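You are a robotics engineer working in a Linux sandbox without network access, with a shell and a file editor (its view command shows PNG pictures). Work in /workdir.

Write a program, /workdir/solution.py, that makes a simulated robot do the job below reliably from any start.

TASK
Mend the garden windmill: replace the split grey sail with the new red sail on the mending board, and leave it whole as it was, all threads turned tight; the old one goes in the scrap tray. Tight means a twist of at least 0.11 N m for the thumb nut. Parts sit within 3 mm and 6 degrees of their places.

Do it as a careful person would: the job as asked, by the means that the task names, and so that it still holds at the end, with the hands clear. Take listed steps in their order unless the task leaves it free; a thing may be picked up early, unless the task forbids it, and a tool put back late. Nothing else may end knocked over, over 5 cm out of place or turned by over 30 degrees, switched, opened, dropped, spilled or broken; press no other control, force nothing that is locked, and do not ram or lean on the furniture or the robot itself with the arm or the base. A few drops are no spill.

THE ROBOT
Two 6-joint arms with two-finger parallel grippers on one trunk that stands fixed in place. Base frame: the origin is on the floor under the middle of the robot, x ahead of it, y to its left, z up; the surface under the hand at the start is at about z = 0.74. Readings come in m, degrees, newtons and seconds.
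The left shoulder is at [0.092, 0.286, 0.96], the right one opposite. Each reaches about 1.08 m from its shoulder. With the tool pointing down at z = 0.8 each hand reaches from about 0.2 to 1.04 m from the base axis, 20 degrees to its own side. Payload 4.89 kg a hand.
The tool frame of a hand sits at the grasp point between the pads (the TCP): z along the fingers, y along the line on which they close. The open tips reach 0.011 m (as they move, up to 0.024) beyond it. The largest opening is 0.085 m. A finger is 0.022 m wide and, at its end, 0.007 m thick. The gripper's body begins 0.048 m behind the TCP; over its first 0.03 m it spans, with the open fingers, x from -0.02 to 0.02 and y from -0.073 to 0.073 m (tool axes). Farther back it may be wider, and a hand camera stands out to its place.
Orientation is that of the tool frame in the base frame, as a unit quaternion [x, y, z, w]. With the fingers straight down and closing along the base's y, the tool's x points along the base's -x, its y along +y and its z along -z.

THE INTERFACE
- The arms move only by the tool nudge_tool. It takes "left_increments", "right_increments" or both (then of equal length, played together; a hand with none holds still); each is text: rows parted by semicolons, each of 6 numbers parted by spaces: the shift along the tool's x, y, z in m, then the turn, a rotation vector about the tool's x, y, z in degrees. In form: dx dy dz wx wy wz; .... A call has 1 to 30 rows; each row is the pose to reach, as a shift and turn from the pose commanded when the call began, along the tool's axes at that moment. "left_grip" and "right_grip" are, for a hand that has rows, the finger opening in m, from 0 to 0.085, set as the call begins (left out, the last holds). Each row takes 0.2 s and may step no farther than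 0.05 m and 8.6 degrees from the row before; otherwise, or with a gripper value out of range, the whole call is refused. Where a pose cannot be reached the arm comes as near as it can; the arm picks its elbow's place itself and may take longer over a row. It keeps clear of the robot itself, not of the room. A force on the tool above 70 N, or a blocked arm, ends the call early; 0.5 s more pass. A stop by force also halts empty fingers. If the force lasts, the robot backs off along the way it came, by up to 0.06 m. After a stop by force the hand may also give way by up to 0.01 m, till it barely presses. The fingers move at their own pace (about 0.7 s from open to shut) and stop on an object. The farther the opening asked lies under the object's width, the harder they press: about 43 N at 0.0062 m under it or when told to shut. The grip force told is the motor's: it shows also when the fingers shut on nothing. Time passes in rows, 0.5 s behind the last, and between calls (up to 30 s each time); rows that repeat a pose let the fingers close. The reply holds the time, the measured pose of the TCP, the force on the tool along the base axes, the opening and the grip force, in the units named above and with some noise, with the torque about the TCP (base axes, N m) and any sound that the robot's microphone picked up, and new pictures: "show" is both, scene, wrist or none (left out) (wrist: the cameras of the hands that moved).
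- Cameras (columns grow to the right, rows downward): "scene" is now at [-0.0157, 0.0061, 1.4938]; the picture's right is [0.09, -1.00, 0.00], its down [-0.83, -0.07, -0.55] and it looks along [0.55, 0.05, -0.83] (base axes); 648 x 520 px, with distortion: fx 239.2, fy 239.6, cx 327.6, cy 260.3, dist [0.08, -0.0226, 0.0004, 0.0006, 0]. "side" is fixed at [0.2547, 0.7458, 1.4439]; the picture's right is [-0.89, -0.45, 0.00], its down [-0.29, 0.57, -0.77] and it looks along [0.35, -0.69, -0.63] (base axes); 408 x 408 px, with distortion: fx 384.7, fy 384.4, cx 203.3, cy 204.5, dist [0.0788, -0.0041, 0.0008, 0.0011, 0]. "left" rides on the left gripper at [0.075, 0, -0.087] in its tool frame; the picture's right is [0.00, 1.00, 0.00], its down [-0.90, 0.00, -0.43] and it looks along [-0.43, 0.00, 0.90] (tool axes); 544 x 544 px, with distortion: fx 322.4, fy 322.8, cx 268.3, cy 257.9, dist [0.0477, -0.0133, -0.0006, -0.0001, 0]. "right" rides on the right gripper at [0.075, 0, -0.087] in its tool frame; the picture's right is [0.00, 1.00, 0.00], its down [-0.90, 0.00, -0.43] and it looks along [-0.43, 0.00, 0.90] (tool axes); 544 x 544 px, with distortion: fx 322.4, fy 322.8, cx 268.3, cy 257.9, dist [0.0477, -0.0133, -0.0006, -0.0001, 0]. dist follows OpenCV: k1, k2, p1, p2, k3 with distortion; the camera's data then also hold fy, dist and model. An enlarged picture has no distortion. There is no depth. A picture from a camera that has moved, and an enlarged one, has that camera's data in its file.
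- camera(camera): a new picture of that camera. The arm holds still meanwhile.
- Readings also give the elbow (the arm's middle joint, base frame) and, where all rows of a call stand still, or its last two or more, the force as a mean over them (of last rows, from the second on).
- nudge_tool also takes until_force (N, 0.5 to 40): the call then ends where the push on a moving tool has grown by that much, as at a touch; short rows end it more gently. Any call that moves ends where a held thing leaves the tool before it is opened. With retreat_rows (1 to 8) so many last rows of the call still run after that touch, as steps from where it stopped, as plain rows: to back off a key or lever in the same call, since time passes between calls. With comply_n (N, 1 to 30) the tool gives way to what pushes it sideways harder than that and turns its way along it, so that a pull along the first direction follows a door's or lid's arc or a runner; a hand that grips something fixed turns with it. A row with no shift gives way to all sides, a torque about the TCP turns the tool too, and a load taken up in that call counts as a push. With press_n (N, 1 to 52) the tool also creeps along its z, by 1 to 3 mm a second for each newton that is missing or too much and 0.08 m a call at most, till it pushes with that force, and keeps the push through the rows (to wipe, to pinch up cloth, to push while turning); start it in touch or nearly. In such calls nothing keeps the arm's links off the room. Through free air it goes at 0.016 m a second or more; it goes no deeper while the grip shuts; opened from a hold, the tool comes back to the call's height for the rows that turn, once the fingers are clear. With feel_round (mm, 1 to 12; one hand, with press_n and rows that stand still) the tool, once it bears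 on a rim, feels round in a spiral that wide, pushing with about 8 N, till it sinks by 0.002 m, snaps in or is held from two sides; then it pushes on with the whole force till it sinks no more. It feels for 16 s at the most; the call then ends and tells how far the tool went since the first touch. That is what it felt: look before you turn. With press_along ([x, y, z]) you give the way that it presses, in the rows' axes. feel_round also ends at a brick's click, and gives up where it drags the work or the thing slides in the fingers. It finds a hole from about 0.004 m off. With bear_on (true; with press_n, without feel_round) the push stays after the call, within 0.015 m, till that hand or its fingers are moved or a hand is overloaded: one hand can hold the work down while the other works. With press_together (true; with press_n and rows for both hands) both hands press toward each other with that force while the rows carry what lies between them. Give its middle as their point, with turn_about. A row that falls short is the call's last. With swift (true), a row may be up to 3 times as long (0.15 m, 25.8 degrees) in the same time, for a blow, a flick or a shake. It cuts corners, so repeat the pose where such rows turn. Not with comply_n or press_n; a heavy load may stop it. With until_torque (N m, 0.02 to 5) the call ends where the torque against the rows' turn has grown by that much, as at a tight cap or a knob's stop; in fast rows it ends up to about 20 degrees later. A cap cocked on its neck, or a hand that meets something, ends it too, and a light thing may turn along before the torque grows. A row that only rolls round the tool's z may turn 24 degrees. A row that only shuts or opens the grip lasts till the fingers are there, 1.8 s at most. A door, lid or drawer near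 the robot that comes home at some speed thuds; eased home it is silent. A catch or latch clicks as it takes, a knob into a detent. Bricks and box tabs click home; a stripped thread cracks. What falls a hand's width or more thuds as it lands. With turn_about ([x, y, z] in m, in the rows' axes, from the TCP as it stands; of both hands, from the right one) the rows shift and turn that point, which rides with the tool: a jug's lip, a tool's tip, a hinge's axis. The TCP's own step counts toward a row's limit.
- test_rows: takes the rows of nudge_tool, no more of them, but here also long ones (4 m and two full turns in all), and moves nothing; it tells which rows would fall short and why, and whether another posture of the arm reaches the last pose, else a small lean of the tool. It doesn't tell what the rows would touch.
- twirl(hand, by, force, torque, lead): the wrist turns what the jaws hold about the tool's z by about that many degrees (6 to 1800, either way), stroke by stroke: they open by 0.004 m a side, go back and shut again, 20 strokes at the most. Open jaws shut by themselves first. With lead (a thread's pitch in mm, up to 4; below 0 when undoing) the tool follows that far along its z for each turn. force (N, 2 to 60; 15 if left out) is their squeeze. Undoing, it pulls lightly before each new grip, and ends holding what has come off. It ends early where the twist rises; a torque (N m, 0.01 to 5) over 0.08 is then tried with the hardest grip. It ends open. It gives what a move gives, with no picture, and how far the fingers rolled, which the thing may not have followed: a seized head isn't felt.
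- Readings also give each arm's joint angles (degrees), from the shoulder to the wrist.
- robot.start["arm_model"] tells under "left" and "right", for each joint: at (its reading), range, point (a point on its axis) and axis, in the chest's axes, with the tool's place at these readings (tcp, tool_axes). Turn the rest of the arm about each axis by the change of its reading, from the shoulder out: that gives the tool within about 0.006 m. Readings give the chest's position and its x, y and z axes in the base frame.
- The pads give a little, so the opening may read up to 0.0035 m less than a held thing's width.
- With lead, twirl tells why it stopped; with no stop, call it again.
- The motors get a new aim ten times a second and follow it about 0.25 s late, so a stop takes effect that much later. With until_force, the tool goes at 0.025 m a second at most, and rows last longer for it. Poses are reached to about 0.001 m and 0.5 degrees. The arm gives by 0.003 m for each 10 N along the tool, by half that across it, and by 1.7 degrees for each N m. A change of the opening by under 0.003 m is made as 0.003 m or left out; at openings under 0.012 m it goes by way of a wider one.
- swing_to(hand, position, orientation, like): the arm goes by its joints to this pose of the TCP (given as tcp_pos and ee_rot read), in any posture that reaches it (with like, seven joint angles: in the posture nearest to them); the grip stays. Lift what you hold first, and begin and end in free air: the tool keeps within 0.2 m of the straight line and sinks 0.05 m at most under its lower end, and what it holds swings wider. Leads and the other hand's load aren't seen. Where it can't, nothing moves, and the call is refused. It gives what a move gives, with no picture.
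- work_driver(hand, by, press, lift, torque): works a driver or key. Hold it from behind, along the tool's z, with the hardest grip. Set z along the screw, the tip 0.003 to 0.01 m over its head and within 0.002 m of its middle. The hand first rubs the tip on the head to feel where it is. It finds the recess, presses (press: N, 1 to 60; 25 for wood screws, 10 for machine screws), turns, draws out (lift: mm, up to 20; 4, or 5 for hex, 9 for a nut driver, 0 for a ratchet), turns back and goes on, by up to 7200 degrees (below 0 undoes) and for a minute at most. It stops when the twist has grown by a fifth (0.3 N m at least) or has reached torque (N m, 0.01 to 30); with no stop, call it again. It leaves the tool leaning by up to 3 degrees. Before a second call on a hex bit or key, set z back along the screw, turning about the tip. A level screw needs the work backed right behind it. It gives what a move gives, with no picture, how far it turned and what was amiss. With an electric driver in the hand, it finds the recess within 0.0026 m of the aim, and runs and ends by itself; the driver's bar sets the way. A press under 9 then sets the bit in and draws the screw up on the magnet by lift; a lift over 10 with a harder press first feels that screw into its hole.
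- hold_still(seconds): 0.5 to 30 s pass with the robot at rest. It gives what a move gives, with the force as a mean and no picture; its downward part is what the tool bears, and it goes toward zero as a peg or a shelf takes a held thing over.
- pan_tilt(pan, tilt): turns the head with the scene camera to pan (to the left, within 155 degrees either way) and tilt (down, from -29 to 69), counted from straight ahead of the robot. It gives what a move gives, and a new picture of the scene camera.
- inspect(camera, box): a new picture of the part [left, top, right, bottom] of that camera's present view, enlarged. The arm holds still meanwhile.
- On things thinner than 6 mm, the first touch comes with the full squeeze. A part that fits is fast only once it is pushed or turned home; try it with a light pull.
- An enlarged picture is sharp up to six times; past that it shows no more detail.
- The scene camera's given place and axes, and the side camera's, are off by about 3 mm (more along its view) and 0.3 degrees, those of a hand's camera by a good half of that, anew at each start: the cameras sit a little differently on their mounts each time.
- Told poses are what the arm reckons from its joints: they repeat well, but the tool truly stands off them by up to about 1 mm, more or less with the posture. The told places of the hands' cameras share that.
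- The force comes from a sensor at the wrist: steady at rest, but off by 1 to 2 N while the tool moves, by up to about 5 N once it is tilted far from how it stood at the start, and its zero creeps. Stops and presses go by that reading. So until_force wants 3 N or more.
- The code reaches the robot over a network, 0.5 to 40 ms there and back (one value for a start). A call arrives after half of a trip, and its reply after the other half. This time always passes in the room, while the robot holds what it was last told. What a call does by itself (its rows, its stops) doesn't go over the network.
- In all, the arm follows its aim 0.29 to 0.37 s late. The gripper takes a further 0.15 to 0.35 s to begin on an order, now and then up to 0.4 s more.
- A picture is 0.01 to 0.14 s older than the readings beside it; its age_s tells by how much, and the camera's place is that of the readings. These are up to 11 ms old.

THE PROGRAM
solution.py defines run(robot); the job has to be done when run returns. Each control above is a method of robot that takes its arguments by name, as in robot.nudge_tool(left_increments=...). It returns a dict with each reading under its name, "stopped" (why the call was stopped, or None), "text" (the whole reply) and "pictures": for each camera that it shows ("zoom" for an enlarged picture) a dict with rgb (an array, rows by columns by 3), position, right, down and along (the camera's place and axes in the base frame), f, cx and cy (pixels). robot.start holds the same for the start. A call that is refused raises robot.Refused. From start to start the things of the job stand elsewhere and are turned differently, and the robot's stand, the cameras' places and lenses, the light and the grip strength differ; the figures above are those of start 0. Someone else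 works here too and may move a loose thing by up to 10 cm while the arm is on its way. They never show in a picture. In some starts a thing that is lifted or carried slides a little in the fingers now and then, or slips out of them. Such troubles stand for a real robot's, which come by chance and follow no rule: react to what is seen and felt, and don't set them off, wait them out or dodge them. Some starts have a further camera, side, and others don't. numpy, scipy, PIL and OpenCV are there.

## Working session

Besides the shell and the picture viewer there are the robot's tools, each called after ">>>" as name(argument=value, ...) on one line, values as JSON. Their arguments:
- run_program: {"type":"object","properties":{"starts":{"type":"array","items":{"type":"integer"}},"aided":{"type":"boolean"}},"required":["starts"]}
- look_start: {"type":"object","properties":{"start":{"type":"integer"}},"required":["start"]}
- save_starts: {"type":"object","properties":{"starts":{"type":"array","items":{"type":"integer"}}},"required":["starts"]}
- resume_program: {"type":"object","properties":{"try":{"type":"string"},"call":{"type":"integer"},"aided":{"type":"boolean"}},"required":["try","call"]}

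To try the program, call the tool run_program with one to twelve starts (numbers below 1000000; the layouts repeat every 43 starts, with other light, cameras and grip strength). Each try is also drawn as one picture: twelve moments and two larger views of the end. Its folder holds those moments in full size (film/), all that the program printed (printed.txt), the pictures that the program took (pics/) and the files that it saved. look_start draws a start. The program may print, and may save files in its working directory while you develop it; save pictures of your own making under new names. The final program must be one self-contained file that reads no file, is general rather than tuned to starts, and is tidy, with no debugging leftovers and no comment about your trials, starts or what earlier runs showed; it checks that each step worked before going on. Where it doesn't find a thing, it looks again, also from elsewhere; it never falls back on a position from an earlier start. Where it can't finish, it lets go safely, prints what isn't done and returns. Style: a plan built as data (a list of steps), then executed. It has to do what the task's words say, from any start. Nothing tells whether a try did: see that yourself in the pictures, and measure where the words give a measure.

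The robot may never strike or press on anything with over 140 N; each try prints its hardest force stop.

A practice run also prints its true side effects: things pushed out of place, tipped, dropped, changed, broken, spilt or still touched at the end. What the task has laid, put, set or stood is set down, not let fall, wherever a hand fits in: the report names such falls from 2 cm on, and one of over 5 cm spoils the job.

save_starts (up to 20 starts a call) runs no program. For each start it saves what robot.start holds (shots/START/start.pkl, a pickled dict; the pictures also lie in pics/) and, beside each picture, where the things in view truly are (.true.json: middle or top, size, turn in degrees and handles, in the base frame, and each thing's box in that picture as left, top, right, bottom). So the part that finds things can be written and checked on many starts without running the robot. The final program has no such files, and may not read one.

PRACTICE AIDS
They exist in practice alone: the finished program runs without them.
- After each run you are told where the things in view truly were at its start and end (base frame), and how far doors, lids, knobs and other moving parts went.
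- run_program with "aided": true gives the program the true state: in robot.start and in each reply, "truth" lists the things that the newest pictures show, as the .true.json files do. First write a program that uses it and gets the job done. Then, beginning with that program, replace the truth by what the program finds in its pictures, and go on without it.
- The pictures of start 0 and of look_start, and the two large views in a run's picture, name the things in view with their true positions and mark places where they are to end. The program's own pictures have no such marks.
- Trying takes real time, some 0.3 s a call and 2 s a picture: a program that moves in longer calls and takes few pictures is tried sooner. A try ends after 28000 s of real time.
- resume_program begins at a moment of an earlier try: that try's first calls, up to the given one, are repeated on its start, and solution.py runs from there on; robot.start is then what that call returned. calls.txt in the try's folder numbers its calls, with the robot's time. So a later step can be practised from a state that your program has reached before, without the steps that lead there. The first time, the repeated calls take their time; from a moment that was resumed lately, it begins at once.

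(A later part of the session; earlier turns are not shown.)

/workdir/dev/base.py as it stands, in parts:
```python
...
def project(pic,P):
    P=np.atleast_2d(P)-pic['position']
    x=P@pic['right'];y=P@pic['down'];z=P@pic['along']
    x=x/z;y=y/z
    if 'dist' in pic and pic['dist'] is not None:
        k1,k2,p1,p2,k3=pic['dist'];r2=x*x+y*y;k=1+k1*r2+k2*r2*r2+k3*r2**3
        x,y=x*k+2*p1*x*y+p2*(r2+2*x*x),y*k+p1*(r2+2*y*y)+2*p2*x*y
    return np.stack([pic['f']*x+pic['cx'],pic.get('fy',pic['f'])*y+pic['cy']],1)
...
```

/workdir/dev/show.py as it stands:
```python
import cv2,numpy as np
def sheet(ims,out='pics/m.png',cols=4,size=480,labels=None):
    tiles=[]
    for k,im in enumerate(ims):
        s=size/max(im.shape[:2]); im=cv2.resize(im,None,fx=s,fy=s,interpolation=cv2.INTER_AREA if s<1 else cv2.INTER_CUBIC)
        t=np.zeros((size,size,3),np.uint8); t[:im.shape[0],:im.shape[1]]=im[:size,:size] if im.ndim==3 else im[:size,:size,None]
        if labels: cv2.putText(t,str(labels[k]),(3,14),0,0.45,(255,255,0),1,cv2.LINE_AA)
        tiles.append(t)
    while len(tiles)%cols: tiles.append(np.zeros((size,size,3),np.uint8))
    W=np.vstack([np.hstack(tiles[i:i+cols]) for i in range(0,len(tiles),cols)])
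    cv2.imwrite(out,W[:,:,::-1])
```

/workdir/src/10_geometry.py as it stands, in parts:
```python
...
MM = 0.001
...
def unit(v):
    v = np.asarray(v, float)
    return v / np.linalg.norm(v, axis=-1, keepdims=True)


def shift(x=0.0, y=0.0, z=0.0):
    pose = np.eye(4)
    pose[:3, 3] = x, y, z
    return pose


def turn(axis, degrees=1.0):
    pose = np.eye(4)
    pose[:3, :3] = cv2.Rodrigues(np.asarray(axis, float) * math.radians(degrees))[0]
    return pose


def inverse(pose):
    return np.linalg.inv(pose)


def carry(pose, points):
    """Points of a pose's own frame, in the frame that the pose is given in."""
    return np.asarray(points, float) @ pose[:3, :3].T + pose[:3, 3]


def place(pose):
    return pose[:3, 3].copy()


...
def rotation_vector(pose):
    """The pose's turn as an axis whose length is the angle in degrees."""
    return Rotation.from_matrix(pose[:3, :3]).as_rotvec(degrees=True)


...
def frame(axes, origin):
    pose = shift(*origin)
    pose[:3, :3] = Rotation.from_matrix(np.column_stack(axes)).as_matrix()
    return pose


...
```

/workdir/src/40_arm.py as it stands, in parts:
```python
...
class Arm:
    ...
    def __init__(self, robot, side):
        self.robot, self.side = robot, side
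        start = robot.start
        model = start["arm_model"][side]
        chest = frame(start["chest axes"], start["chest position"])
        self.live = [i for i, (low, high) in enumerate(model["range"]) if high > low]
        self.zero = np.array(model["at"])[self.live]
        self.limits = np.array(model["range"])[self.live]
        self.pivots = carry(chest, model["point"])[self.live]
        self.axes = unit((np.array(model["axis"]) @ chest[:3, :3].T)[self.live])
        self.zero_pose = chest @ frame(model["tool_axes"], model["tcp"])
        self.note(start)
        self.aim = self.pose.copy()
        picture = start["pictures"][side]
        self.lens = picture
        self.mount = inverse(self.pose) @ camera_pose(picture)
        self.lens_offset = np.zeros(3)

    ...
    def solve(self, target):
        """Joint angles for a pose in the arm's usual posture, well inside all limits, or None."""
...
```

View /workdir/pics/m.png

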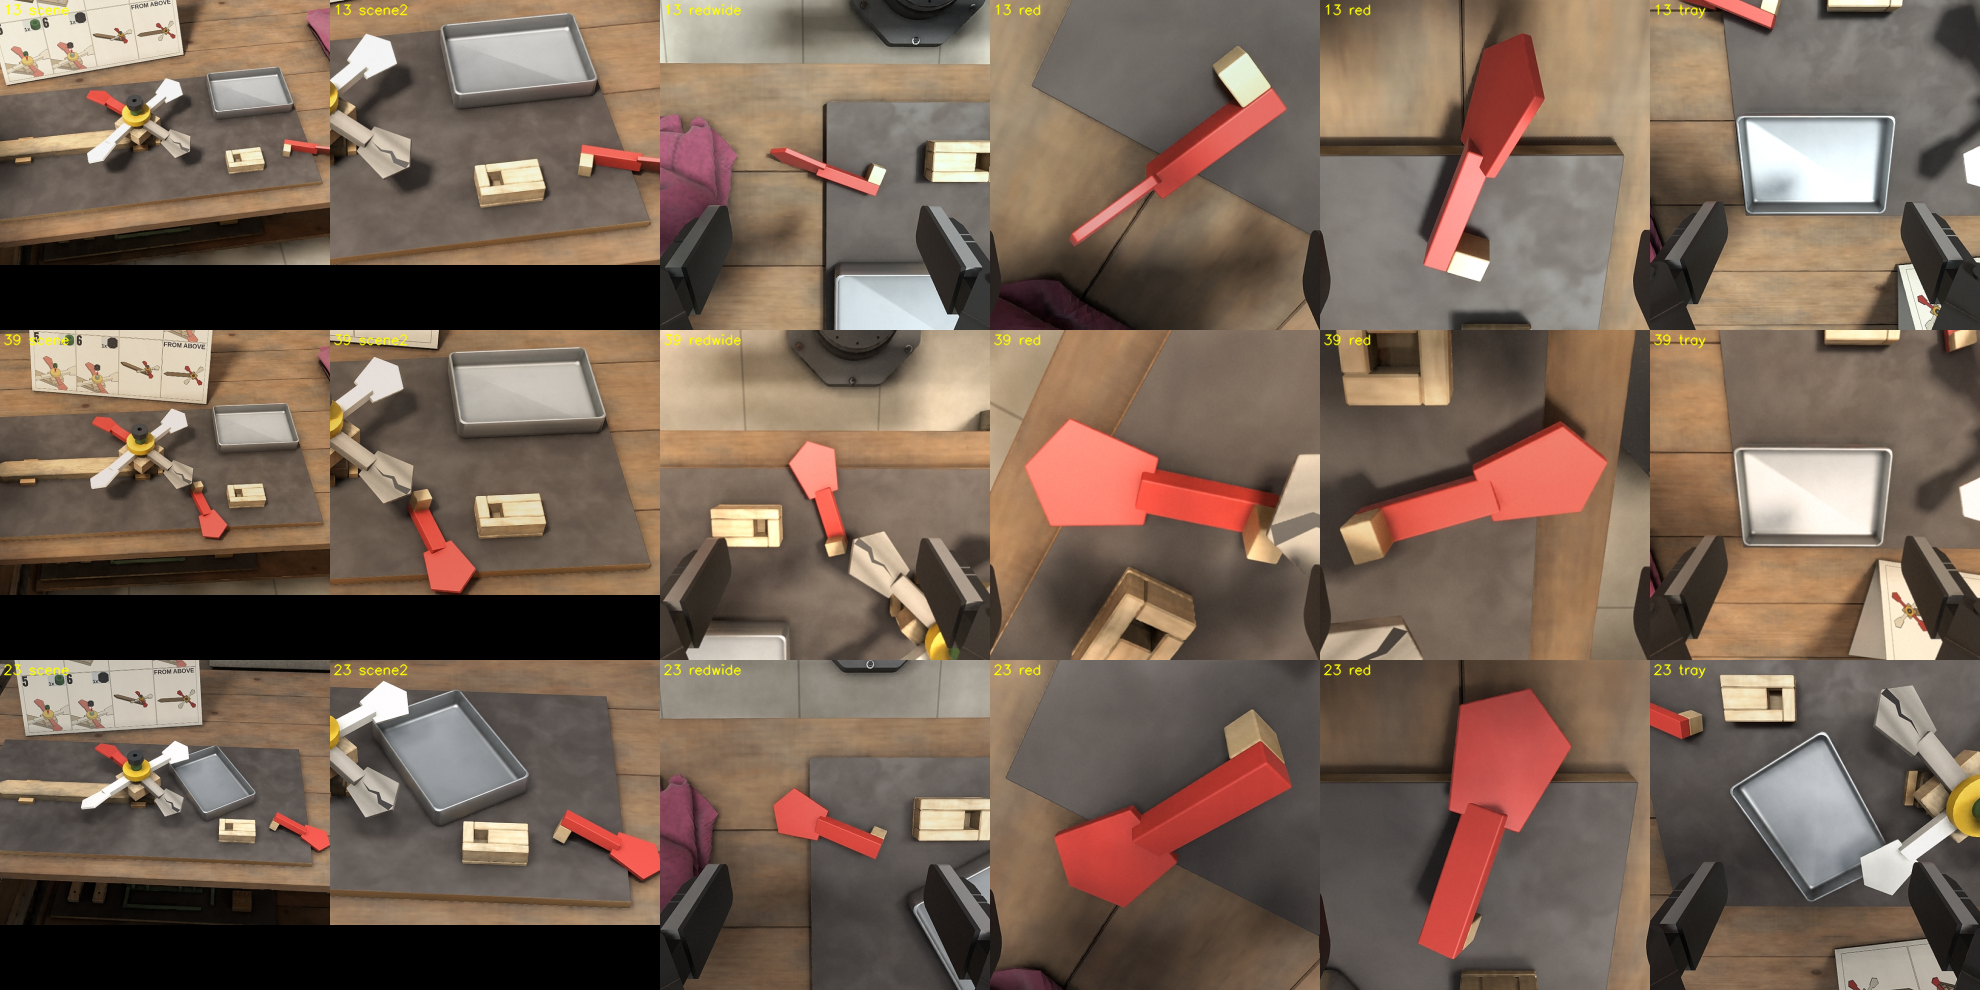

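```bash
cd /workdir; cat > /tmp/col.py <<'E'
exec(open('dev/base.py').read())
import json,glob,os
res={}
for s in sorted(int(x) for x in os.listdir('shots')):
    st=pickle.load(open(f'shots/{s}/start.pkl','rb'))
    th=json.load(open(f'shots/{s}/pics/000_scene.true.json'))['things']
    hub=np.array([t for t in th if t['name']=='windmill hub'][0]['centre'])*[1,1,0]
    tray=np.array([t for t in th if t['name']=='scrap tray'][0]['centre'])
    red=np.array([t for t in th if t['name']=='red sail' and t['centre'][2]<0.8][0]['centre'])
    P=dict(red=hub+[0.075,0.075,0.822],white=hub+[0.075,-0.075,0.822],grey=hub+[-0.066,-0.08,0.82],mat=hub+[-0.08,0.2,0.752],mat2=hub+[0.12,0.1,0.752],stake=hub+[0,0.2,0.772],table=hub+[0.19,-0.3,0.74],tray=tray,nut=hub+[0,0.009,0.868],disc=hub+[-0.018,0.012,0.837],shirt=hub+[0.0,-0.55,0.79],block=hub+[-0.09,-0.21,0.776])
    for cam in ('scene','left','right'):
        pic=st['pictures'][cam]
        for k,p in P.items():
            u=project(pic,p)[0]
            H,W=pic['rgb'].shape[:2]
            if 5<u[0]<W-5 and 5<u[1]<(H-5 if cam=='scene' else 290):
                c=np.median(pic['rgb'][int(u[1])-1:int(u[1])+2,int(u[0])-1:int(u[0])+2].reshape(-1,3),0)
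                res.setdefault((k,cam=='scene'),[]).append(c)
np.set_printoptions(precision=2,suppress=True)
for k,v in sorted(res.items()):
    v=np.array(v);l=np.log(v+12)
    print(k,len(v),'rgb',np.median(v,0),'r-g',np.percentile(l[:,0]-l[:,1],[3,15,50,85,97]),'g-b',np.percentile(l[:,1]-l[:,2],[3,15,50,85,97]),'G',np.percentile(v[:,1],[3,50,97]))
E
python3 /tmp/col.py
```

```text
('block', False) 44 rgb [252. 246. 218.] r-g [-0.02 -0.    0.    0.07  0.54] g-b [0.   0.   0.08 0.16 0.22] G [133.89 246.   255.  ]
('block', True) 47 rgb [250. 227. 182.] r-g [0.   0.03 0.09 0.14 0.85] g-b [0.14 0.16 0.2  0.24 0.29] G [ 80.52 227.   252.  ]
('disc', False) 38 rgb [202. 158.  50.] r-g [0.16 0.17 0.2  0.25 0.26] g-b [0.83 0.89 0.99 1.08 1.14] G [101.99 158.   215.45]
('disc', True) 47 rgb [176. 135.  44.] r-g [0.13 0.17 0.2  0.24 0.27] g-b [0.64 0.81 0.91 1.02 1.07] G [ 81.9  135.   212.86]
('grey', False) 50 rgb [169.5 162.  147.5] r-g [-0.01  0.03  0.05  0.07  0.1 ] g-b [0.03 0.06 0.09 0.13 0.15] G [122.82 162.   213.01]
('grey', True) 47 rgb [163. 157. 145.] r-g [0.01 0.02 0.04 0.08 0.11] g-b [0.03 0.06 0.09 0.12 0.15] G [110.38 157.   193.48]
('mat', False) 39 rgb [110. 105.  96.] r-g [0.02 0.04 0.07 0.1  0.11] g-b [0.01 0.03 0.06 0.1  0.12] G [ 62.54 105.   126.58]
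('mat', True) 47 rgb [95. 88. 80.] r-g [0.03 0.06 0.08 0.11 0.14] g-b [0.   0.04 0.07 0.11 0.12] G [ 61.9   88.   107.62]
('mat2', False) 32 rgb [67.  61.  56.5] r-g [0.02 0.06 0.08 0.11 0.13] g-b [0.02 0.03 0.06 0.1  0.11] G [43.79 61.   91.4 ]
('mat2', True) 47 rgb [98. 65. 59.] r-g [0.06 0.11 0.32 0.82 0.91] g-b [0.01 0.04 0.09 0.15 0.18] G [38.04 65.   89.86]
('nut', False) 29 rgb [60. 61. 62.] r-g [-0.06 -0.03 -0.01  0.02  0.06] g-b [-0.05 -0.04  0.    0.04  0.06] G [41.52 61.   78.64]
('nut', True) 47 rgb [66. 60. 60.] r-g [-0.03 -0.    0.05  0.13  0.26] g-b [-0.05 -0.02  0.04  0.1   0.17] G [43.38 60.   94.24]
('red', False) 22 rgb [171.5  60.   50.5] r-g [0.84 0.88 0.92 0.99 1.01] g-b [0.05 0.1  0.14 0.16 0.17] G [46.45 60.   78.96]
('red', True) 47 rgb [179.  68.  57.] r-g [0.58 0.77 0.84 0.92 0.99] g-b [0.05 0.08 0.13 0.17 0.18] G [47.14 68.   91.  ]
('shirt', False) 32 rgb [113.  73.  79.] r-g [0.23 0.32 0.38 0.47 0.52] g-b [-0.17 -0.14 -0.1  -0.04 -0.02] G [51.79 73.   98.35]
('shirt', True) 47 rgb [134.  77.  89.] r-g [0.38 0.41 0.48 0.52 0.55] g-b [-0.19 -0.17 -0.14 -0.09 -0.08] G [ 49.14  77.   106.86]
('stake', False) 45 rgb [214. 183. 139.] r-g [0.08 0.09 0.12 0.15 0.17] g-b [0.2  0.21 0.24 0.27 0.29] G [126.36 183.   228.68]
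('stake', True) 47 rgb [193. 166. 133.] r-g [0.09 0.1  0.12 0.16 0.18] g-b [0.17 0.21 0.23 0.28 0.29] G [122.04 166.   212.  ]
('table', False) 17 rgb [176. 141. 102.] r-g [0.13 0.17 0.2  0.24 0.26] g-b [0.22 0.24 0.25 0.29 0.31] G [115.96 141.   167.4 ]
('table', True) 47 rgb [133. 109.  88.] r-g [0.08 0.11 0.18 0.21 0.24] g-b [0.03 0.12 0.2  0.24 0.27] G [ 80. 109. 135.]
('tray', False) 49 rgb [240. 236. 237.] r-g [-0.05 -0.03  0.    0.01  0.04] g-b [-0.03 -0.01  0.    0.02  0.04] G [164.88 236.   255.  ]
('tray', True) 47 rgb [173. 175. 174.] r-g [-0.06 -0.05 -0.02  0.02  0.03] g-b [-0.06 -0.03  0.    0.04  0.06] G [136.38 175.   208.96]
('white', False) 36 rgb [251.5 252.  251. ] r-g [-0.04 -0.01  0.    0.02  0.04] g-b [-0.01 -0.    0.    0.04  0.07] G [190.95 252.   255.  ]
('white', True) 47 rgb [246. 241. 233.] r-g [-0.02 -0.01  0.    0.02  0.05] g-b [-0.01  0.    0.02  0.06  0.08] G [191.14 241.   255.  ]
```

```bash
cd /workdir; cat > src/20_shapes.py <<'E'


# ---------------------------------------------------------------- shapes

def ramp(value, low, high):
    return np.clip((value - low) / (high - low), 0, 1)


# How much a pixel looks like a material, from its log red/green, log green/blue and log green.
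TINTS = {
    "red": lambda a, b, g: ramp(a - 2 * np.abs(b - 0.1), 0.2, 0.38),
    "yellow": lambda a, b, g: ramp(b, 0.42, 0.6),
    "green": lambda a, b, g: ramp(-a, 0.05, 0.18) * ramp(b, 0.04, 0.12),
    "wood": lambda a, b, g: np.maximum(ramp(b, 0.1, 0.18), ramp(g, 5.3, 5.45)) * ramp(-a, -0.45, -0.33) * ramp(-b, -0.6, -0.45),
    "black": lambda a, b, g: ramp(-a - b, -0.35, -0.15) * ramp(-g, -5.2, -4.9),
    "pale": lambda a, b, g: ramp(-np.abs(a) - np.abs(b), -0.4, -0.25) * ramp(g, 4.4, 4.8),
    "any": lambda a, b, g: np.ones_like(a),
}
TINT_NAMES = list(TINTS)
VIVID = np.array([name in ("red", "yellow", "green") for name in TINT_NAMES])


class Solid:
    """A convex piece of a thing, given by its corners in mm."""

    def __init__(self, corners, tint="any", bevel=0.0):
        self.corners = np.array(corners, float) * MM
        self.tint, self.bevel = tint, bevel * MM
        equations = ConvexHull(self.corners).equations
        self.planes = equations[np.unique(np.round(equations, 5) + 0.0, axis=0, return_index=True)[1]]

    def clearance(self, points):
        """How far outside the points are, at the least."""
        return (points @ self.planes[:, :3].T + self.planes[:, 3]).max(axis=-1)

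    def crossing(self, eye, points):
        """Where the rays from eye (0) through points (1) enter the solid; infinity where they miss."""
        at_eye = self.planes[:, :3] @ eye + self.planes[:, 3] + 0.1 * MM
        rate = (points - eye) @ self.planes[:, :3].T
        reach = -at_eye / np.where(np.abs(rate) < 1e-12, 1e-12, rate)
        enter = np.where(rate < 0, reach, 0).max(axis=1)
        leave = np.where(rate >= 0, reach, np.inf).min(axis=1)
        return np.where(enter < leave, enter, np.inf)

    def edges(self):
        """Each edge as its two ends and the normals of its two faces."""
        on = np.abs(self.corners @ self.planes[:, :3].T + self.planes[:, 3]) < 1e-6
        for i, j in itertools.combinations(range(len(self.planes)), 2):
            ends = self.corners[on[:, i] & on[:, j]]
            if len(ends) == 2:
                yield ends[0], ends[1], self.planes[i, :3], self.planes[j, :3]


class Shape:
    """A thing made of solids, with marks (outlines of holes and ridges) on level faces."""

    def __init__(self, solids, marks=(), spacing=2.0):
        self.solids = solids
        self.corners = np.vstack([solid.corners for solid in solids])
        self.middle = (self.corners.min(axis=0) + self.corners.max(axis=0)) / 2
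        self.size = 2 * np.linalg.norm(self.corners - self.middle, axis=1).max()
        lines = [(*edge, solid.bevel, solid.tint) for solid in solids for edge in solid.edges()]
        for outline, facing, tint in marks:
            ring = np.array(outline, float) * MM
            lines += [(a, b, facing, facing, 0.0, tint) for a, b in zip(ring, np.roll(ring, 1, axis=0))]
        rows = []
        for a, b, one, other, bevel, tint in lines:
            count = math.ceil(np.linalg.norm(b - a) / (spacing * MM))
            rows += [(*(a + (b - a) * (k + 0.5) / count), *unit(b - a), *one, *other, bevel, TINT_NAMES.index(tint))
                     for k in range(count)]
        rows = np.array(rows)
        rows = rows[np.min([solid.clearance(rows[:, :3]) for solid in solids], axis=0) > -0.3 * MM]
        self.points, self.tangents, self.one, self.other = np.split(rows[:, :12], 4, axis=1)
        self.bevels, self.tints = rows[:, 12:13], rows[:, 13].astype(int)

    def seen_from(self, eye):
        """The edge points visible from eye: places, outward normals across the sight line, tints, outline flags."""
        sight = unit(eye - self.points)
        first, second = ((normals * sight).sum(axis=1) > 0.02 for normals in (self.one, self.other))
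        fold = (self.one * self.other).sum(axis=1, keepdims=True)
        rim = first != second
        keep = rim | (first & second & ((fold[:, 0] < 0.9) | (fold[:, 0] > 0.9999)))
        across = unit(np.cross(self.tangents, sight) + 1e-9)
        bisector = self.one + self.other
        across *= np.where((across * bisector).sum(axis=1, keepdims=True) < 0, -1, 1)
        points = self.points + self.bevels * (np.where(rim[:, None], across, unit(bisector)) - bisector / (1 + fold))
        points, across, rim, tints = points[keep], across[keep], rim[keep], self.tints[keep]
        hidden, backed = np.zeros(len(points), bool), np.zeros(len(points), bool)
        for solid in self.solids:
            hidden |= solid.crossing(eye, self.points[keep]) < 1
            backed |= (tints == TINT_NAMES.index(solid.tint)) & (solid.crossing(eye, points + MM * across) < np.inf)
        return points[~hidden], across[~hidden], tints[~hidden], (rim & ~backed)[~hidden]


def box(xs, ys, zs):
    return list(itertools.product(xs, ys, zs))


def polygon(radius, z, sides=24):
    return [(radius * math.cos(a), radius * math.sin(a), z) for a in np.arange(sides) * 2 * math.pi / sides]


def rectangle(xs, ys, z):
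    return [(xs[0], ys[0], z), (xs[1], ys[0], z), (xs[1], ys[1], z), (xs[0], ys[1], z)]


def ring_shape(radius, height, hole, tint, sides=24):
    """A prism about z with a bore, its origin in the middle of its underside."""
    body = Solid(polygon(radius, 0, sides) + polygon(radius, height, sides), tint)
    return Shape([body], [(polygon(hole, height), Z, tint), (polygon(hole, 0), -Z, tint)], spacing=radius / 9)
E
cat > src/30_vision.py <<'E'


# ---------------------------------------------------------------- finding shapes in pictures

def camera_pose(picture):
    return frame([picture["right"], picture["down"], picture["along"]], picture["position"])


class View:
    """An enlarged (so undistorted) picture, with the known things that may hide parts of it."""

    def __init__(self, picture, offset=(0, 0, 0), screens=()):
        self.pose = camera_pose(picture) @ shift(*offset)
        self.f, self.centre = picture["f"], np.array([picture["cx"], picture["cy"]])
        self.screens = list(screens)
        rgb = picture["rgb"].astype(np.float32)
        self.extent = np.array(rgb.shape[1::-1]) - 1
        self.levels = [np.log(cv2.GaussianBlur(rgb, (0, 0), blur) + 12) for blur in (1.0, 2.0, 4.0)]
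        red, green, blue = np.moveaxis(self.levels[0], 2, 0)
        self.tints = np.array([tint(red - green, green - blue, green) for tint in TINTS.values()])

    def project(self, points):
        """Pixels of points, and the pixels per metre there."""
        local = carry(inverse(self.pose), points)
        scale = self.f / np.maximum(local[..., 2:], 0.01)
        return local[..., :2] * scale + self.centre, scale

    def on_level(self, pixels, z):
        """Where the sight lines through pixels meet the height z."""
        flat = (np.asarray(pixels, float) - self.centre) / self.f
        rays = np.concatenate([flat, np.ones_like(flat[..., :1])], axis=-1) @ self.pose[:3, :3].T
        return place(self.pose) + rays * (z - self.pose[2, 3]) / np.minimum(rays[..., 2:], -1e-3)

    def shows(self, points):
        """Which points lie in the picture and behind no screen."""
        pixels = self.project(points)[0]
        shown = np.all((pixels > 3) & (pixels < self.extent - 3), axis=1)
        for shape, pose in self.screens:
            eye, local = carry(inverse(pose), place(self.pose)), carry(inverse(pose), points)
            for solid in shape.solids:
                shown &= solid.crossing(eye, local) >= 1
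        return shown

    def tint_at(self, tints, pixels):
        spot = np.clip(np.rint(pixels), 0, self.extent).astype(int)
        return self.tints[tints, spot[..., 1], spot[..., 0]]

    def edges_of(self, shape, pose):
        """The shape's visible edge points in the room, with their outward normals, tints and outline flags."""
        points, across, tints, outline = shape.seen_from(carry(inverse(pose), place(self.pose)))
        points, across = carry(pose, points), across @ pose[:3, :3].T
        shown = self.shows(points)
        return points[shown], across[shown], tints[shown], outline[shown]

    def contrast(self, pixels, normals, half):
        """The change of colour across pixels (rows of places), over half pixels to either side."""
        image = self.levels[int(half > 2) + int(half > 4)]
        along = 1.5 * half * normals[..., ::-1] * (1, -1)
        change = 0
        for side, aside in itertools.product((1, -1), (1, 0, -1)):
            spot = (pixels + side * half * normals + aside * along).astype(np.float32)
            change = change + side * cv2.remap(image, spot, None, cv2.INTER_LINEAR, borderMode=cv2.BORDER_REPLICATE)
        return np.linalg.norm(change, axis=-1) / 3

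    def likeness(self, pixels, normals, tints, outline, half):
        """How well the colours on both sides of pixels suit edges of these tints."""
        inner = self.tint_at(tints, pixels - half * normals)
        outer = self.tint_at(tints, pixels + half * normals)
        return np.where(outline, inner * (1 - np.where(VIVID[tints], 0.9, 0.3) * outer), 0.6 * np.maximum(inner, outer))

    def match(self, edges, reach):
        """For each edge point the way to the best picture edge within reach (m), and that edge's worth."""
        points, across, tints, outline = edges
        pixels, scale = self.project(points)
        normals = across @ self.pose[:3, :2]
        stretch = np.linalg.norm(normals, axis=1)
        normals = (normals / stretch[:, None])[:, None]
        span = max(reach * float(scale.mean()), 3.0)
        offsets = np.linspace(-span, span, 25)
        half = max(1.2, span / 12)
        spots = pixels[:, None] + offsets[:, None] * normals
        contrast = self.contrast(spots, normals, half)
        worth = contrast / (contrast + 0.1) * self.likeness(spots, normals, tints[:, None], outline[:, None], half + 2)
        before, peak, after = contrast[:, :-2], contrast[:, 1:-1], contrast[:, 2:]
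        worth = worth[:, 1:-1] * ((peak >= before) & (peak >= after))
        best = np.arange(len(points)), np.argmax(worth * np.exp(-(offsets[1:-1] / span) ** 2), axis=1)
        fine = 0.5 * (before - after)[best] / np.minimum((before + after - 2 * peak)[best], -1e-6)
        found = offsets[1:-1][best[1]] + np.clip(fine, -1, 1) * span / 12
        return found * stretch / scale[:, 0], worth[best], span / float(scale.mean())


def fit(shape, pose, views, reaches=(4, 2.5, 1.5, 1, 0.6, 0.6), upright=False, calibrate=False):
    """Draws the shape's edges onto those in the views, searching within each reach (mm) in turn.

    With calibrate, the views' common camera is also shifted on its mount.
    """
    for reach in reaches:
        middle = carry(pose, shape.middle)
        rows, gaps, worths, spans = [], [], [], []
        for view in views:
            edges = view.edges_of(shape, pose)
            if len(edges[0]) > 5:
                gap, worth, span = view.match(edges, reach * MM)
                rows.append(np.hstack([edges[1], np.cross(edges[0] - middle, edges[1]) / shape.size,
                                       -edges[1] @ view.pose[:3, :3] * calibrate]))
                gaps.append(gap), worths.append(worth ** 2), spans.append(np.full(len(gap), span))
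        if not rows:
            break
        rows, gaps, worths, spans = (np.concatenate(parts) for parts in (rows, gaps, worths, spans))
        damping = np.diag([0.01] * 3 + [1e6 if upright else 0.01] * 2 + [0.01] * 4)
        step = np.zeros(9)
        for width in (1.0, 0.5, 0.3, 0.2, 0.2):
            weighted = rows.T * (worths / (1 + ((gaps - rows @ step) / (width * spans)) ** 2) ** 2)
            step = np.linalg.solve(weighted @ rows + damping, weighted @ gaps)
        pose = shift(*(middle + step[:3])) @ turn(np.degrees(step[3:6] / shape.size)) @ shift(*-middle) @ pose
        if calibrate:
            for view in views:
                view.pose = view.pose @ shift(*step[6:])
    return pose


def agreement(shape, pose, views, slack=0.5):
    """The share of the shape's edges that the views show within slack (mm); the worst view counts."""
    shares = []
    for view in views:
        edges = view.edges_of(shape, pose)
        if len(edges[0]) < 20:
            return 0.0
        worth = view.match(edges, slack * MM)[1]
        outline = edges[3]
        shares.append(np.average(ramp(worth / np.where(outline, 1, 0.6), 0.15, 0.4), weights=0.4 + 0.6 * outline))
    return float(min(shares))
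E
cat > dev/lib.py <<'E'
import glob,pickle,sys,os,time
sys.path.insert(0,'/workdir/dev')
for f in sorted(glob.glob('/workdir/src/*.py')):
    exec(compile(open(f).read(),f,'exec'))
from show import sheet
np.set_printoptions(precision=2,suppress=True,linewidth=200)
def overlay(view,rgb,items,up=2):
    im=cv2.resize(rgb,None,fx=up,fy=up,interpolation=cv2.INTER_CUBIC).copy()
    for shape,pose in items:
        p,a,t,o=view.edges_of(shape,pose)
        for u,oo in zip(view.project(p)[0],o):
            cv2.circle(im,tuple(int(round(x*16)) for x in ((u+0.5)*up-0.5)),24,(0,255,255) if oo else (0,80,255),-1,cv2.LINE_AA,4)
    return im
E
cat > /tmp/t.py <<'E'
exec(open('dev/lib.py').read())
def stack(rd=26.85,rn=16,hn=17,hole=4):
    return Shape([Solid(polygon(rd,0)+polygon(rd,12),'yellow'),Solid(polygon(10.95,12)+polygon(10.95,26),'green'),Solid(polygon(rn,26,8)+polygon(rn,26+hn,8),'black')],[(polygon(hole,26+hn),Z,'black')])
S=stack(27)
ims=[]
for s in (0,13,39,23):
    log=pickle.load(open(f'runs/008_start{s}/log.pkl','rb'))
    hub=np.array([t for t in log[0]['truth'] if t['name']=='windmill hub'][0]['centre'])
    for cam in ('left','right'):
        es=[e for e in log if e['tag']=='mill' and e['cam']==cam]
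        vs=[View(e['pic']) for e in es]
        T=shift(hub[0],hub[1],0.825)
        t0=time.time()
        Ti=[fit(S,T,[v],upright=True) for v in vs]
        P=fit(S,T,vs,(4,4,3,2,1.5,1,0.6,0.6,0.5,0.5),upright=True,calibrate=True)
        d=place(inverse(camera_pose(es[0]['pic']))@vs[0].pose)
        print(s,cam,(place(P)-place(T))*1e3,rotation_vector(P),'delta',d*1e3,'agree',[round(agreement(S,P,[v]),2) for v in vs],'single',[(place(fit(S,P,[v],(1,0.6,0.5),upright=True))-place(P))*1e3 for v in vs],round(time.time()-t0,2))
        if s==0: ims+=[overlay(v,e['pic']['rgb'],[(S,P)]) for v,e in zip(vs,es)]
sheet(ims,cols=3,size=660)
E
python3 /tmp/t.py
```

```text
0 left [-0.09 -0.11  0.03] [0.   0.   0.32] delta [ 1.34  0.31 -2.22] agree [0.69, 0.85, 0.78] single [array([-0.01, -0.05, -0.16]), array([-0.32, -0.11,  0.26]), array([ 0.04,  0.16, -0.35])] 0.18
0 right [ 1.02 -1.42 -0.38] [0.   0.   0.71] delta [-1.25 -0.5   2.14] agree [0.77, 0.81, 0.55] single [array([ 0.04,  0.  , -0.11]), array([-0.06, -0.12,  0.1 ]), array([-0.05,  0.07, -0.25])] 0.18
13 left [-0.02  0.36 -0.35] [0.  0.  0.2] delta [ 0.65  0.3  -5.  ] agree [0.72, 0.81, 0.78] single [array([ 0.  , -0.06, -0.34]), array([-0.56, -0.41,  0.61]), array([-0.05,  0.15, -0.26])] 0.16
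13 right [-0.96  1.81  0.5 ] [0.   0.   0.16] delta [1.02 0.39 0.59] agree [0.79, 0.82, 0.48] single [array([ 0.11, -0.11, -0.32]), array([-0.25, -0.13,  0.2 ]), array([ 0.02,  0.21, -0.9 ])] 0.16
39 left [-0.52 -1.19 -1.23] [0.  0.  0.3] delta [-0.4   0.68  1.9 ] agree [0.75, 0.83, 0.8] single [array([ 0.01, -0.02, -0.19]), array([-0.06, -0.05,  0.05]), array([-0.01,  0.07, -0.14])] 0.16
39 right [ 0.06 -1.57  0.21] [ 0.    0.   -0.13] delta [ 0.49 -0.94  0.91] agree [0.72, 0.68, 0.72] single [array([ 0.04, -0.04, -0.09]), array([-0.06,  0.  ,  0.03]), array([ 0.03, -0.04,  0.06])] 0.17
23 left [-0.19  0.28  0.69] [0.   0.   0.25] delta [0.41 2.37 2.79] agree [0.74, 0.87, 0.76] single [array([ 0.  ,  0.07, -0.03]), array([-0.12, -0.16,  0.18]), array([-0.06,  0.24, -0.41])] 0.17
23 right [-1.39 -0.93 -0.48] [0.   0.   1.01] delta [-1.24  0.76  5.35] agree [0.78, 0.83, 0.83] single [array([ 0.01, -0.  , -0.02]), array([-0.14, -0.19,  0.22]), array([-0.04,  0.11, -0.37])] 0.16
```

View /workdir/pics/m.png

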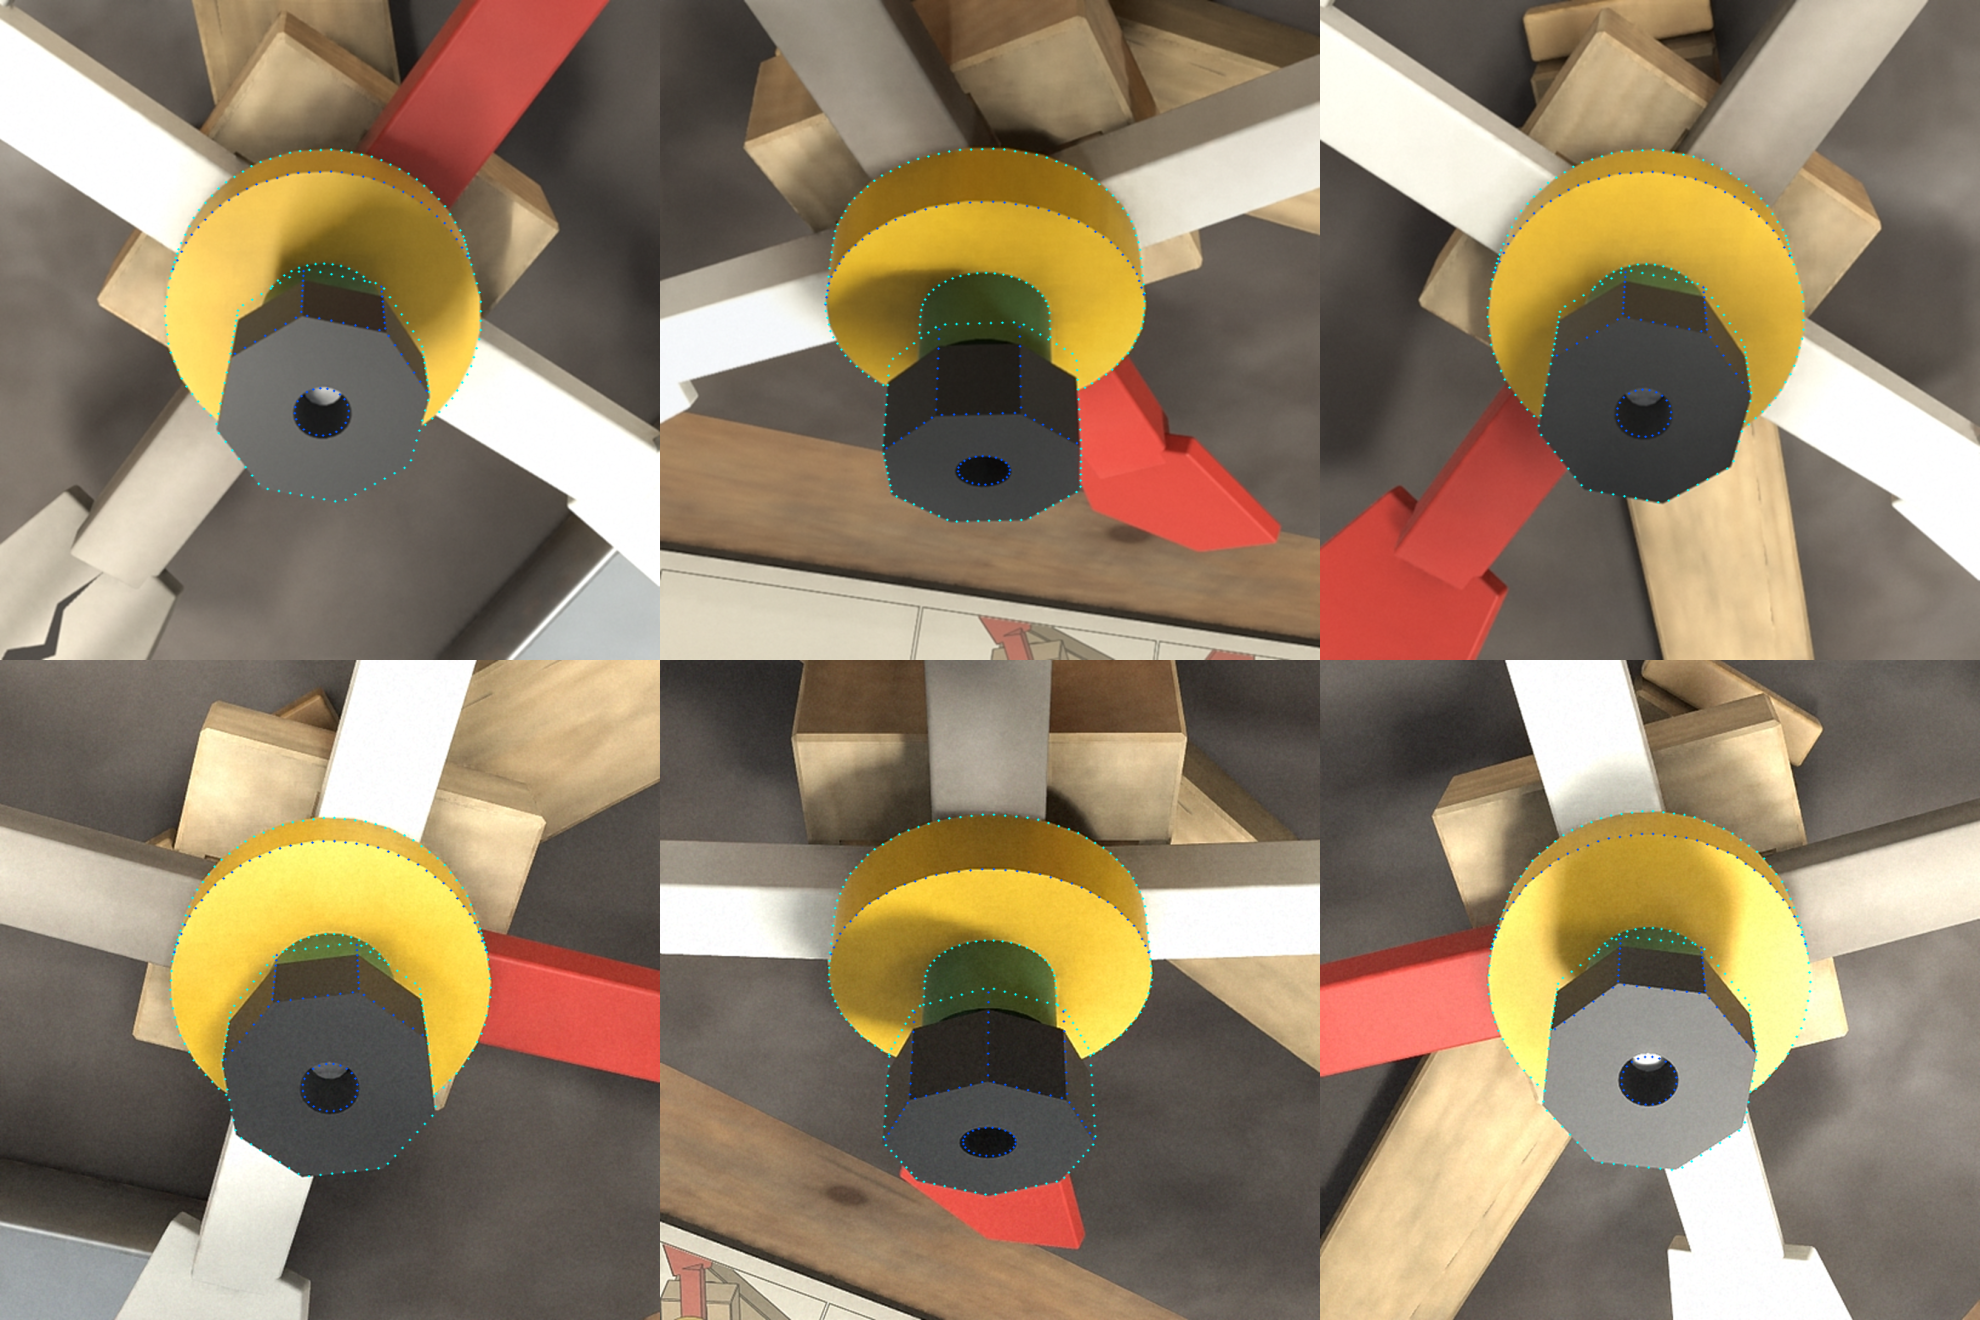

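```bash
cd /workdir; cat > dev/shapefit.py <<'E'
from scipy.spatial import cKDTree
def shapefit(build,par,sets,free=None,iters=6,reaches=(2.5,2,1.5,1,0.7,0.6),upright=False):
    """sets: list of [pose, views]"""
    names=free or list(par); par=dict(par)
    for reach in reaches:
        S=build(**par)
        for s in sets: s[0]=fit(S,s[0],s[1],(reach,reach),upright=upright)
        D=[build(**{**par,n:par[n]+0.05}) for n in names]
        J=[];G=[];W=[]
        for k,(T,vs) in enumerate(sets):
            for v in vs:
                e=v.edges_of(S,T); gap,w,span=v.match(e,reach*MM)
                j=np.zeros((len(gap),len(names)+6*len(sets)))
                for i,d in enumerate(D):
                    e2=v.edges_of(d,T); idx=cKDTree(np.c_[e2[0],e2[1]*0.005]).query(np.c_[e[0],e[1]*0.005])[1]
                    j[:,i]=np.clip(((e2[0][idx]-e[0])*e[1]).sum(1)/0.05/MM,-2,2)
                j[:,len(names)+6*k:len(names)+6*k+6]=np.c_[e[1],np.cross(e[0]-carry(T,S.middle),e[1])/S.size]
                J.append(j);G.append(gap/MM);W.append(w**2)
        J=np.vstack(J);G=np.concatenate(G);W=np.concatenate(W);x=np.zeros(J.shape[1])
        for width in (1,0.5,0.3,0.3):
            A=J.T*(W/(1+((G-J@x)/(width*reach))**2)**2); x=np.linalg.solve(A@J+0.05*np.eye(len(x)),A@G)
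        for i,n in enumerate(names): par[n]+=x[i]
    S=build(**par)
    for s in sets: s[0]=fit(S,s[0],s[1],(0.6,0.5),upright=upright)
    print({k:round(float(v),2) for k,v in par.items()},[round(agreement(S,T,vs),2) for T,vs in sets])
    return par,S
def tr(e,name): return [t for t in e['truth'] if t['name']==name]
E
cat > /tmp/t.py <<'E'
exec(open('dev/lib.py').read());exec(open('dev/shapefit.py').read())
def stack(rd=27,hd=12,rb=11,rc=11,zc=26,zn=29,rn=16,top=43,hole=4):
    return Shape([Solid(polygon(rd,0)+polygon(rd,hd),'yellow'),Solid(polygon(rb,hd)+polygon(rb,zc),'green'),Solid(polygon(rc,zc)+polygon(rc,zn),'black'),Solid(polygon(rn,zn,8)+polygon(rn,top,8),'black')],[(polygon(hole,top),Z,'black')])
S=stack(); sets=[]; delta={}; logs={}
for s in (0,13,39,23):
    log=logs[s]=pickle.load(open(f'runs/008_start{s}/log.pkl','rb'))
    hub=np.array(tr(log[0],'windmill hub')[0]['centre'])
    for cam in ('left','right'):
        es=[e for e in log if e['tag']=='mill' and e['cam']==cam]
        vs=[View(e['pic']) for e in es]
        T=shift(hub[0],hub[1],0.825)
        P=fit(S,T,vs,(4,4,3,2,1.5,1,0.6,0.6,0.5,0.5),upright=True,calibrate=True)
        d=place(inverse(camera_pose(es[0]['pic']))@vs[0].pose); delta[s,cam]=d
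        print(s,cam,(place(P)-place(T))*1e3,'delta',d*1e3)
        sets.append([P,vs])
shapefit(stack,dict(rd=27,hd=12,rb=11,rc=11,zc=26,zn=29,rn=16,top=43,hole=4),sets,upright=True,reaches=(1,0.7,0.6))
pickle.dump(delta,open('/tmp/delta.pkl','wb'))
def sail(x0=-8,x1=62,w=8,h=12,pw=8,px0=-8,px1=8,pl=18,b0=58,w0=13,b1=95,w1=24,b2=110,t=3,bz=6,ang=20,bev=0.6,bev2=0.6):
    out=[(b0,-w0),(b0,w0),(b1,w1),(b2,0),(b1,-w1)]
    blade=carry(shift(z=bz)@turn(X,ang),[(x,y,z) for x,y in out for z in (-t,t)])
    return Shape([Solid(box((x0,x1),(-w,w),(0,h)),'red',bev),Solid(blade,'red',bev2),Solid(box((px0,px1),(-pw,pw),(-pl,0)),'wood',bev)])
sets=[];ims=[];ents=[]
for s in (0,13,39,23):
    es=[e for e in logs[s] if e['tag'] in('red','redwide')]
    vs=[View(e['pic'],delta[s,'right']) for e in es]
    t=[t for t in tr(es[0],'red sail') if t['centre'][2]<0.8][0]
    best=[]
    for ang in (20,-20):
      S=sail(ang=ang)
      for roll in range(0,360,45):
        T=shift(*t['centre'])@turn(Z,t['yaw'])@turn(X,roll)@shift(-0.051)
        T=fit(S,T,vs,(12,10,8,6,4,3,2,1.5))
        best.append((agreement(S,T,vs,1.5),ang,T))
    best.sort(key=lambda b:-b[0]); print(s,[(round(b[0],2),b[1]) for b in best[:5]],Rotation.from_matrix(best[0][2][:3,:3]).as_euler('ZYX',degrees=True),t['yaw'],t['tilt'])
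    sets.append([best[0][2],vs]); ents.append(es); A=best[0][1]
import inspect
par={k:v.default for k,v in inspect.signature(sail).parameters.items()};par['ang']=A
par,S=shapefit(sail,par,sets,free=[k for k in par if k not in('x0',)],reaches=(3,2.5,2,1.5,1,1,0.7,0.6,0.6))
print((S.corners.max(0)-S.corners.min(0))*1e3)
for (T,vs),es in zip(sets,ents):
    ims+=[overlay(v,e['pic']['rgb'],[(S,T)]) for v,e in zip(vs[1:],es[1:])]
sheet(ims,cols=4,size=500)
E
python3 /tmp/t.py
```

```text
0 left [-0.09 -0.11  0.06] delta [ 1.35  0.32 -2.28]
0 right [ 1.01 -1.41 -0.38] delta [-1.25 -0.5   2.14]
13 left [-0.02  0.36 -0.32] delta [ 0.65  0.3  -5.05]
13 right [-0.95  1.8   0.53] delta [1.01 0.4  0.51]
39 left [-0.52 -1.19 -1.26] delta [-0.41  0.66  1.91]
39 right [ 0.06 -1.57  0.22] delta [ 0.49 -0.94  0.91]
23 left [-0.18  0.28  0.66] delta [0.41 2.35 2.81]
23 right [-1.39 -0.93 -0.46] delta [-1.24  0.75  5.35]
{'rd': 26.98, 'hd': 12.07, 'rb': 10.94, 'rc': 10.89, 'zc': 25.98, 'zn': 30.3, 'rn': 15.93, 'top': 43.24, 'hole': 4.24} [0.7, 0.59, 0.73, 0.5, 0.76, 0.67, 0.74, 0.79]
0 [(0.6, 20), (0.6, 20), (0.6, 20), (0.55, 20), (0.49, -20)] [-150.2    18.19   -9.36] -151.0 21
13 [(0.77, 20), (0.77, 20), (0.65, -20), (0.65, -20), (0.58, -20)] [-110.35   -0.92  -88.37] -110.0 90
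39 [(0.5, 20), (0.5, 20), (0.5, 20), (0.49, 20), (0.45, 20)] [-162.92   -0.94  170.41] -163.0 170
23 [(0.56, 20), (0.56, 20), (0.56, 20), (0.56, 20), (0.43, -20)] [-109.73   17.9   -19.7 ] -110.0 27
{'x0': -8.0, 'x1': 57.5, 'w': 9.01, 'h': 11.92, 'pw': 9.03, 'px0': -8.07, 'px1': 5.86, 'pl': 17.87, 'b0': 53.36, 'w0': 15.91, 'b1': 93.36, 'w1': 24.46, 'b2': 108.98, 't': 1.93, 'bz': 6.02, 'ang': 23.59, 'bev': 0.91, 'bev2': -1.04} [0.9, 0.9, 0.58, 0.95]
[117.04  46.37  35.45]
```

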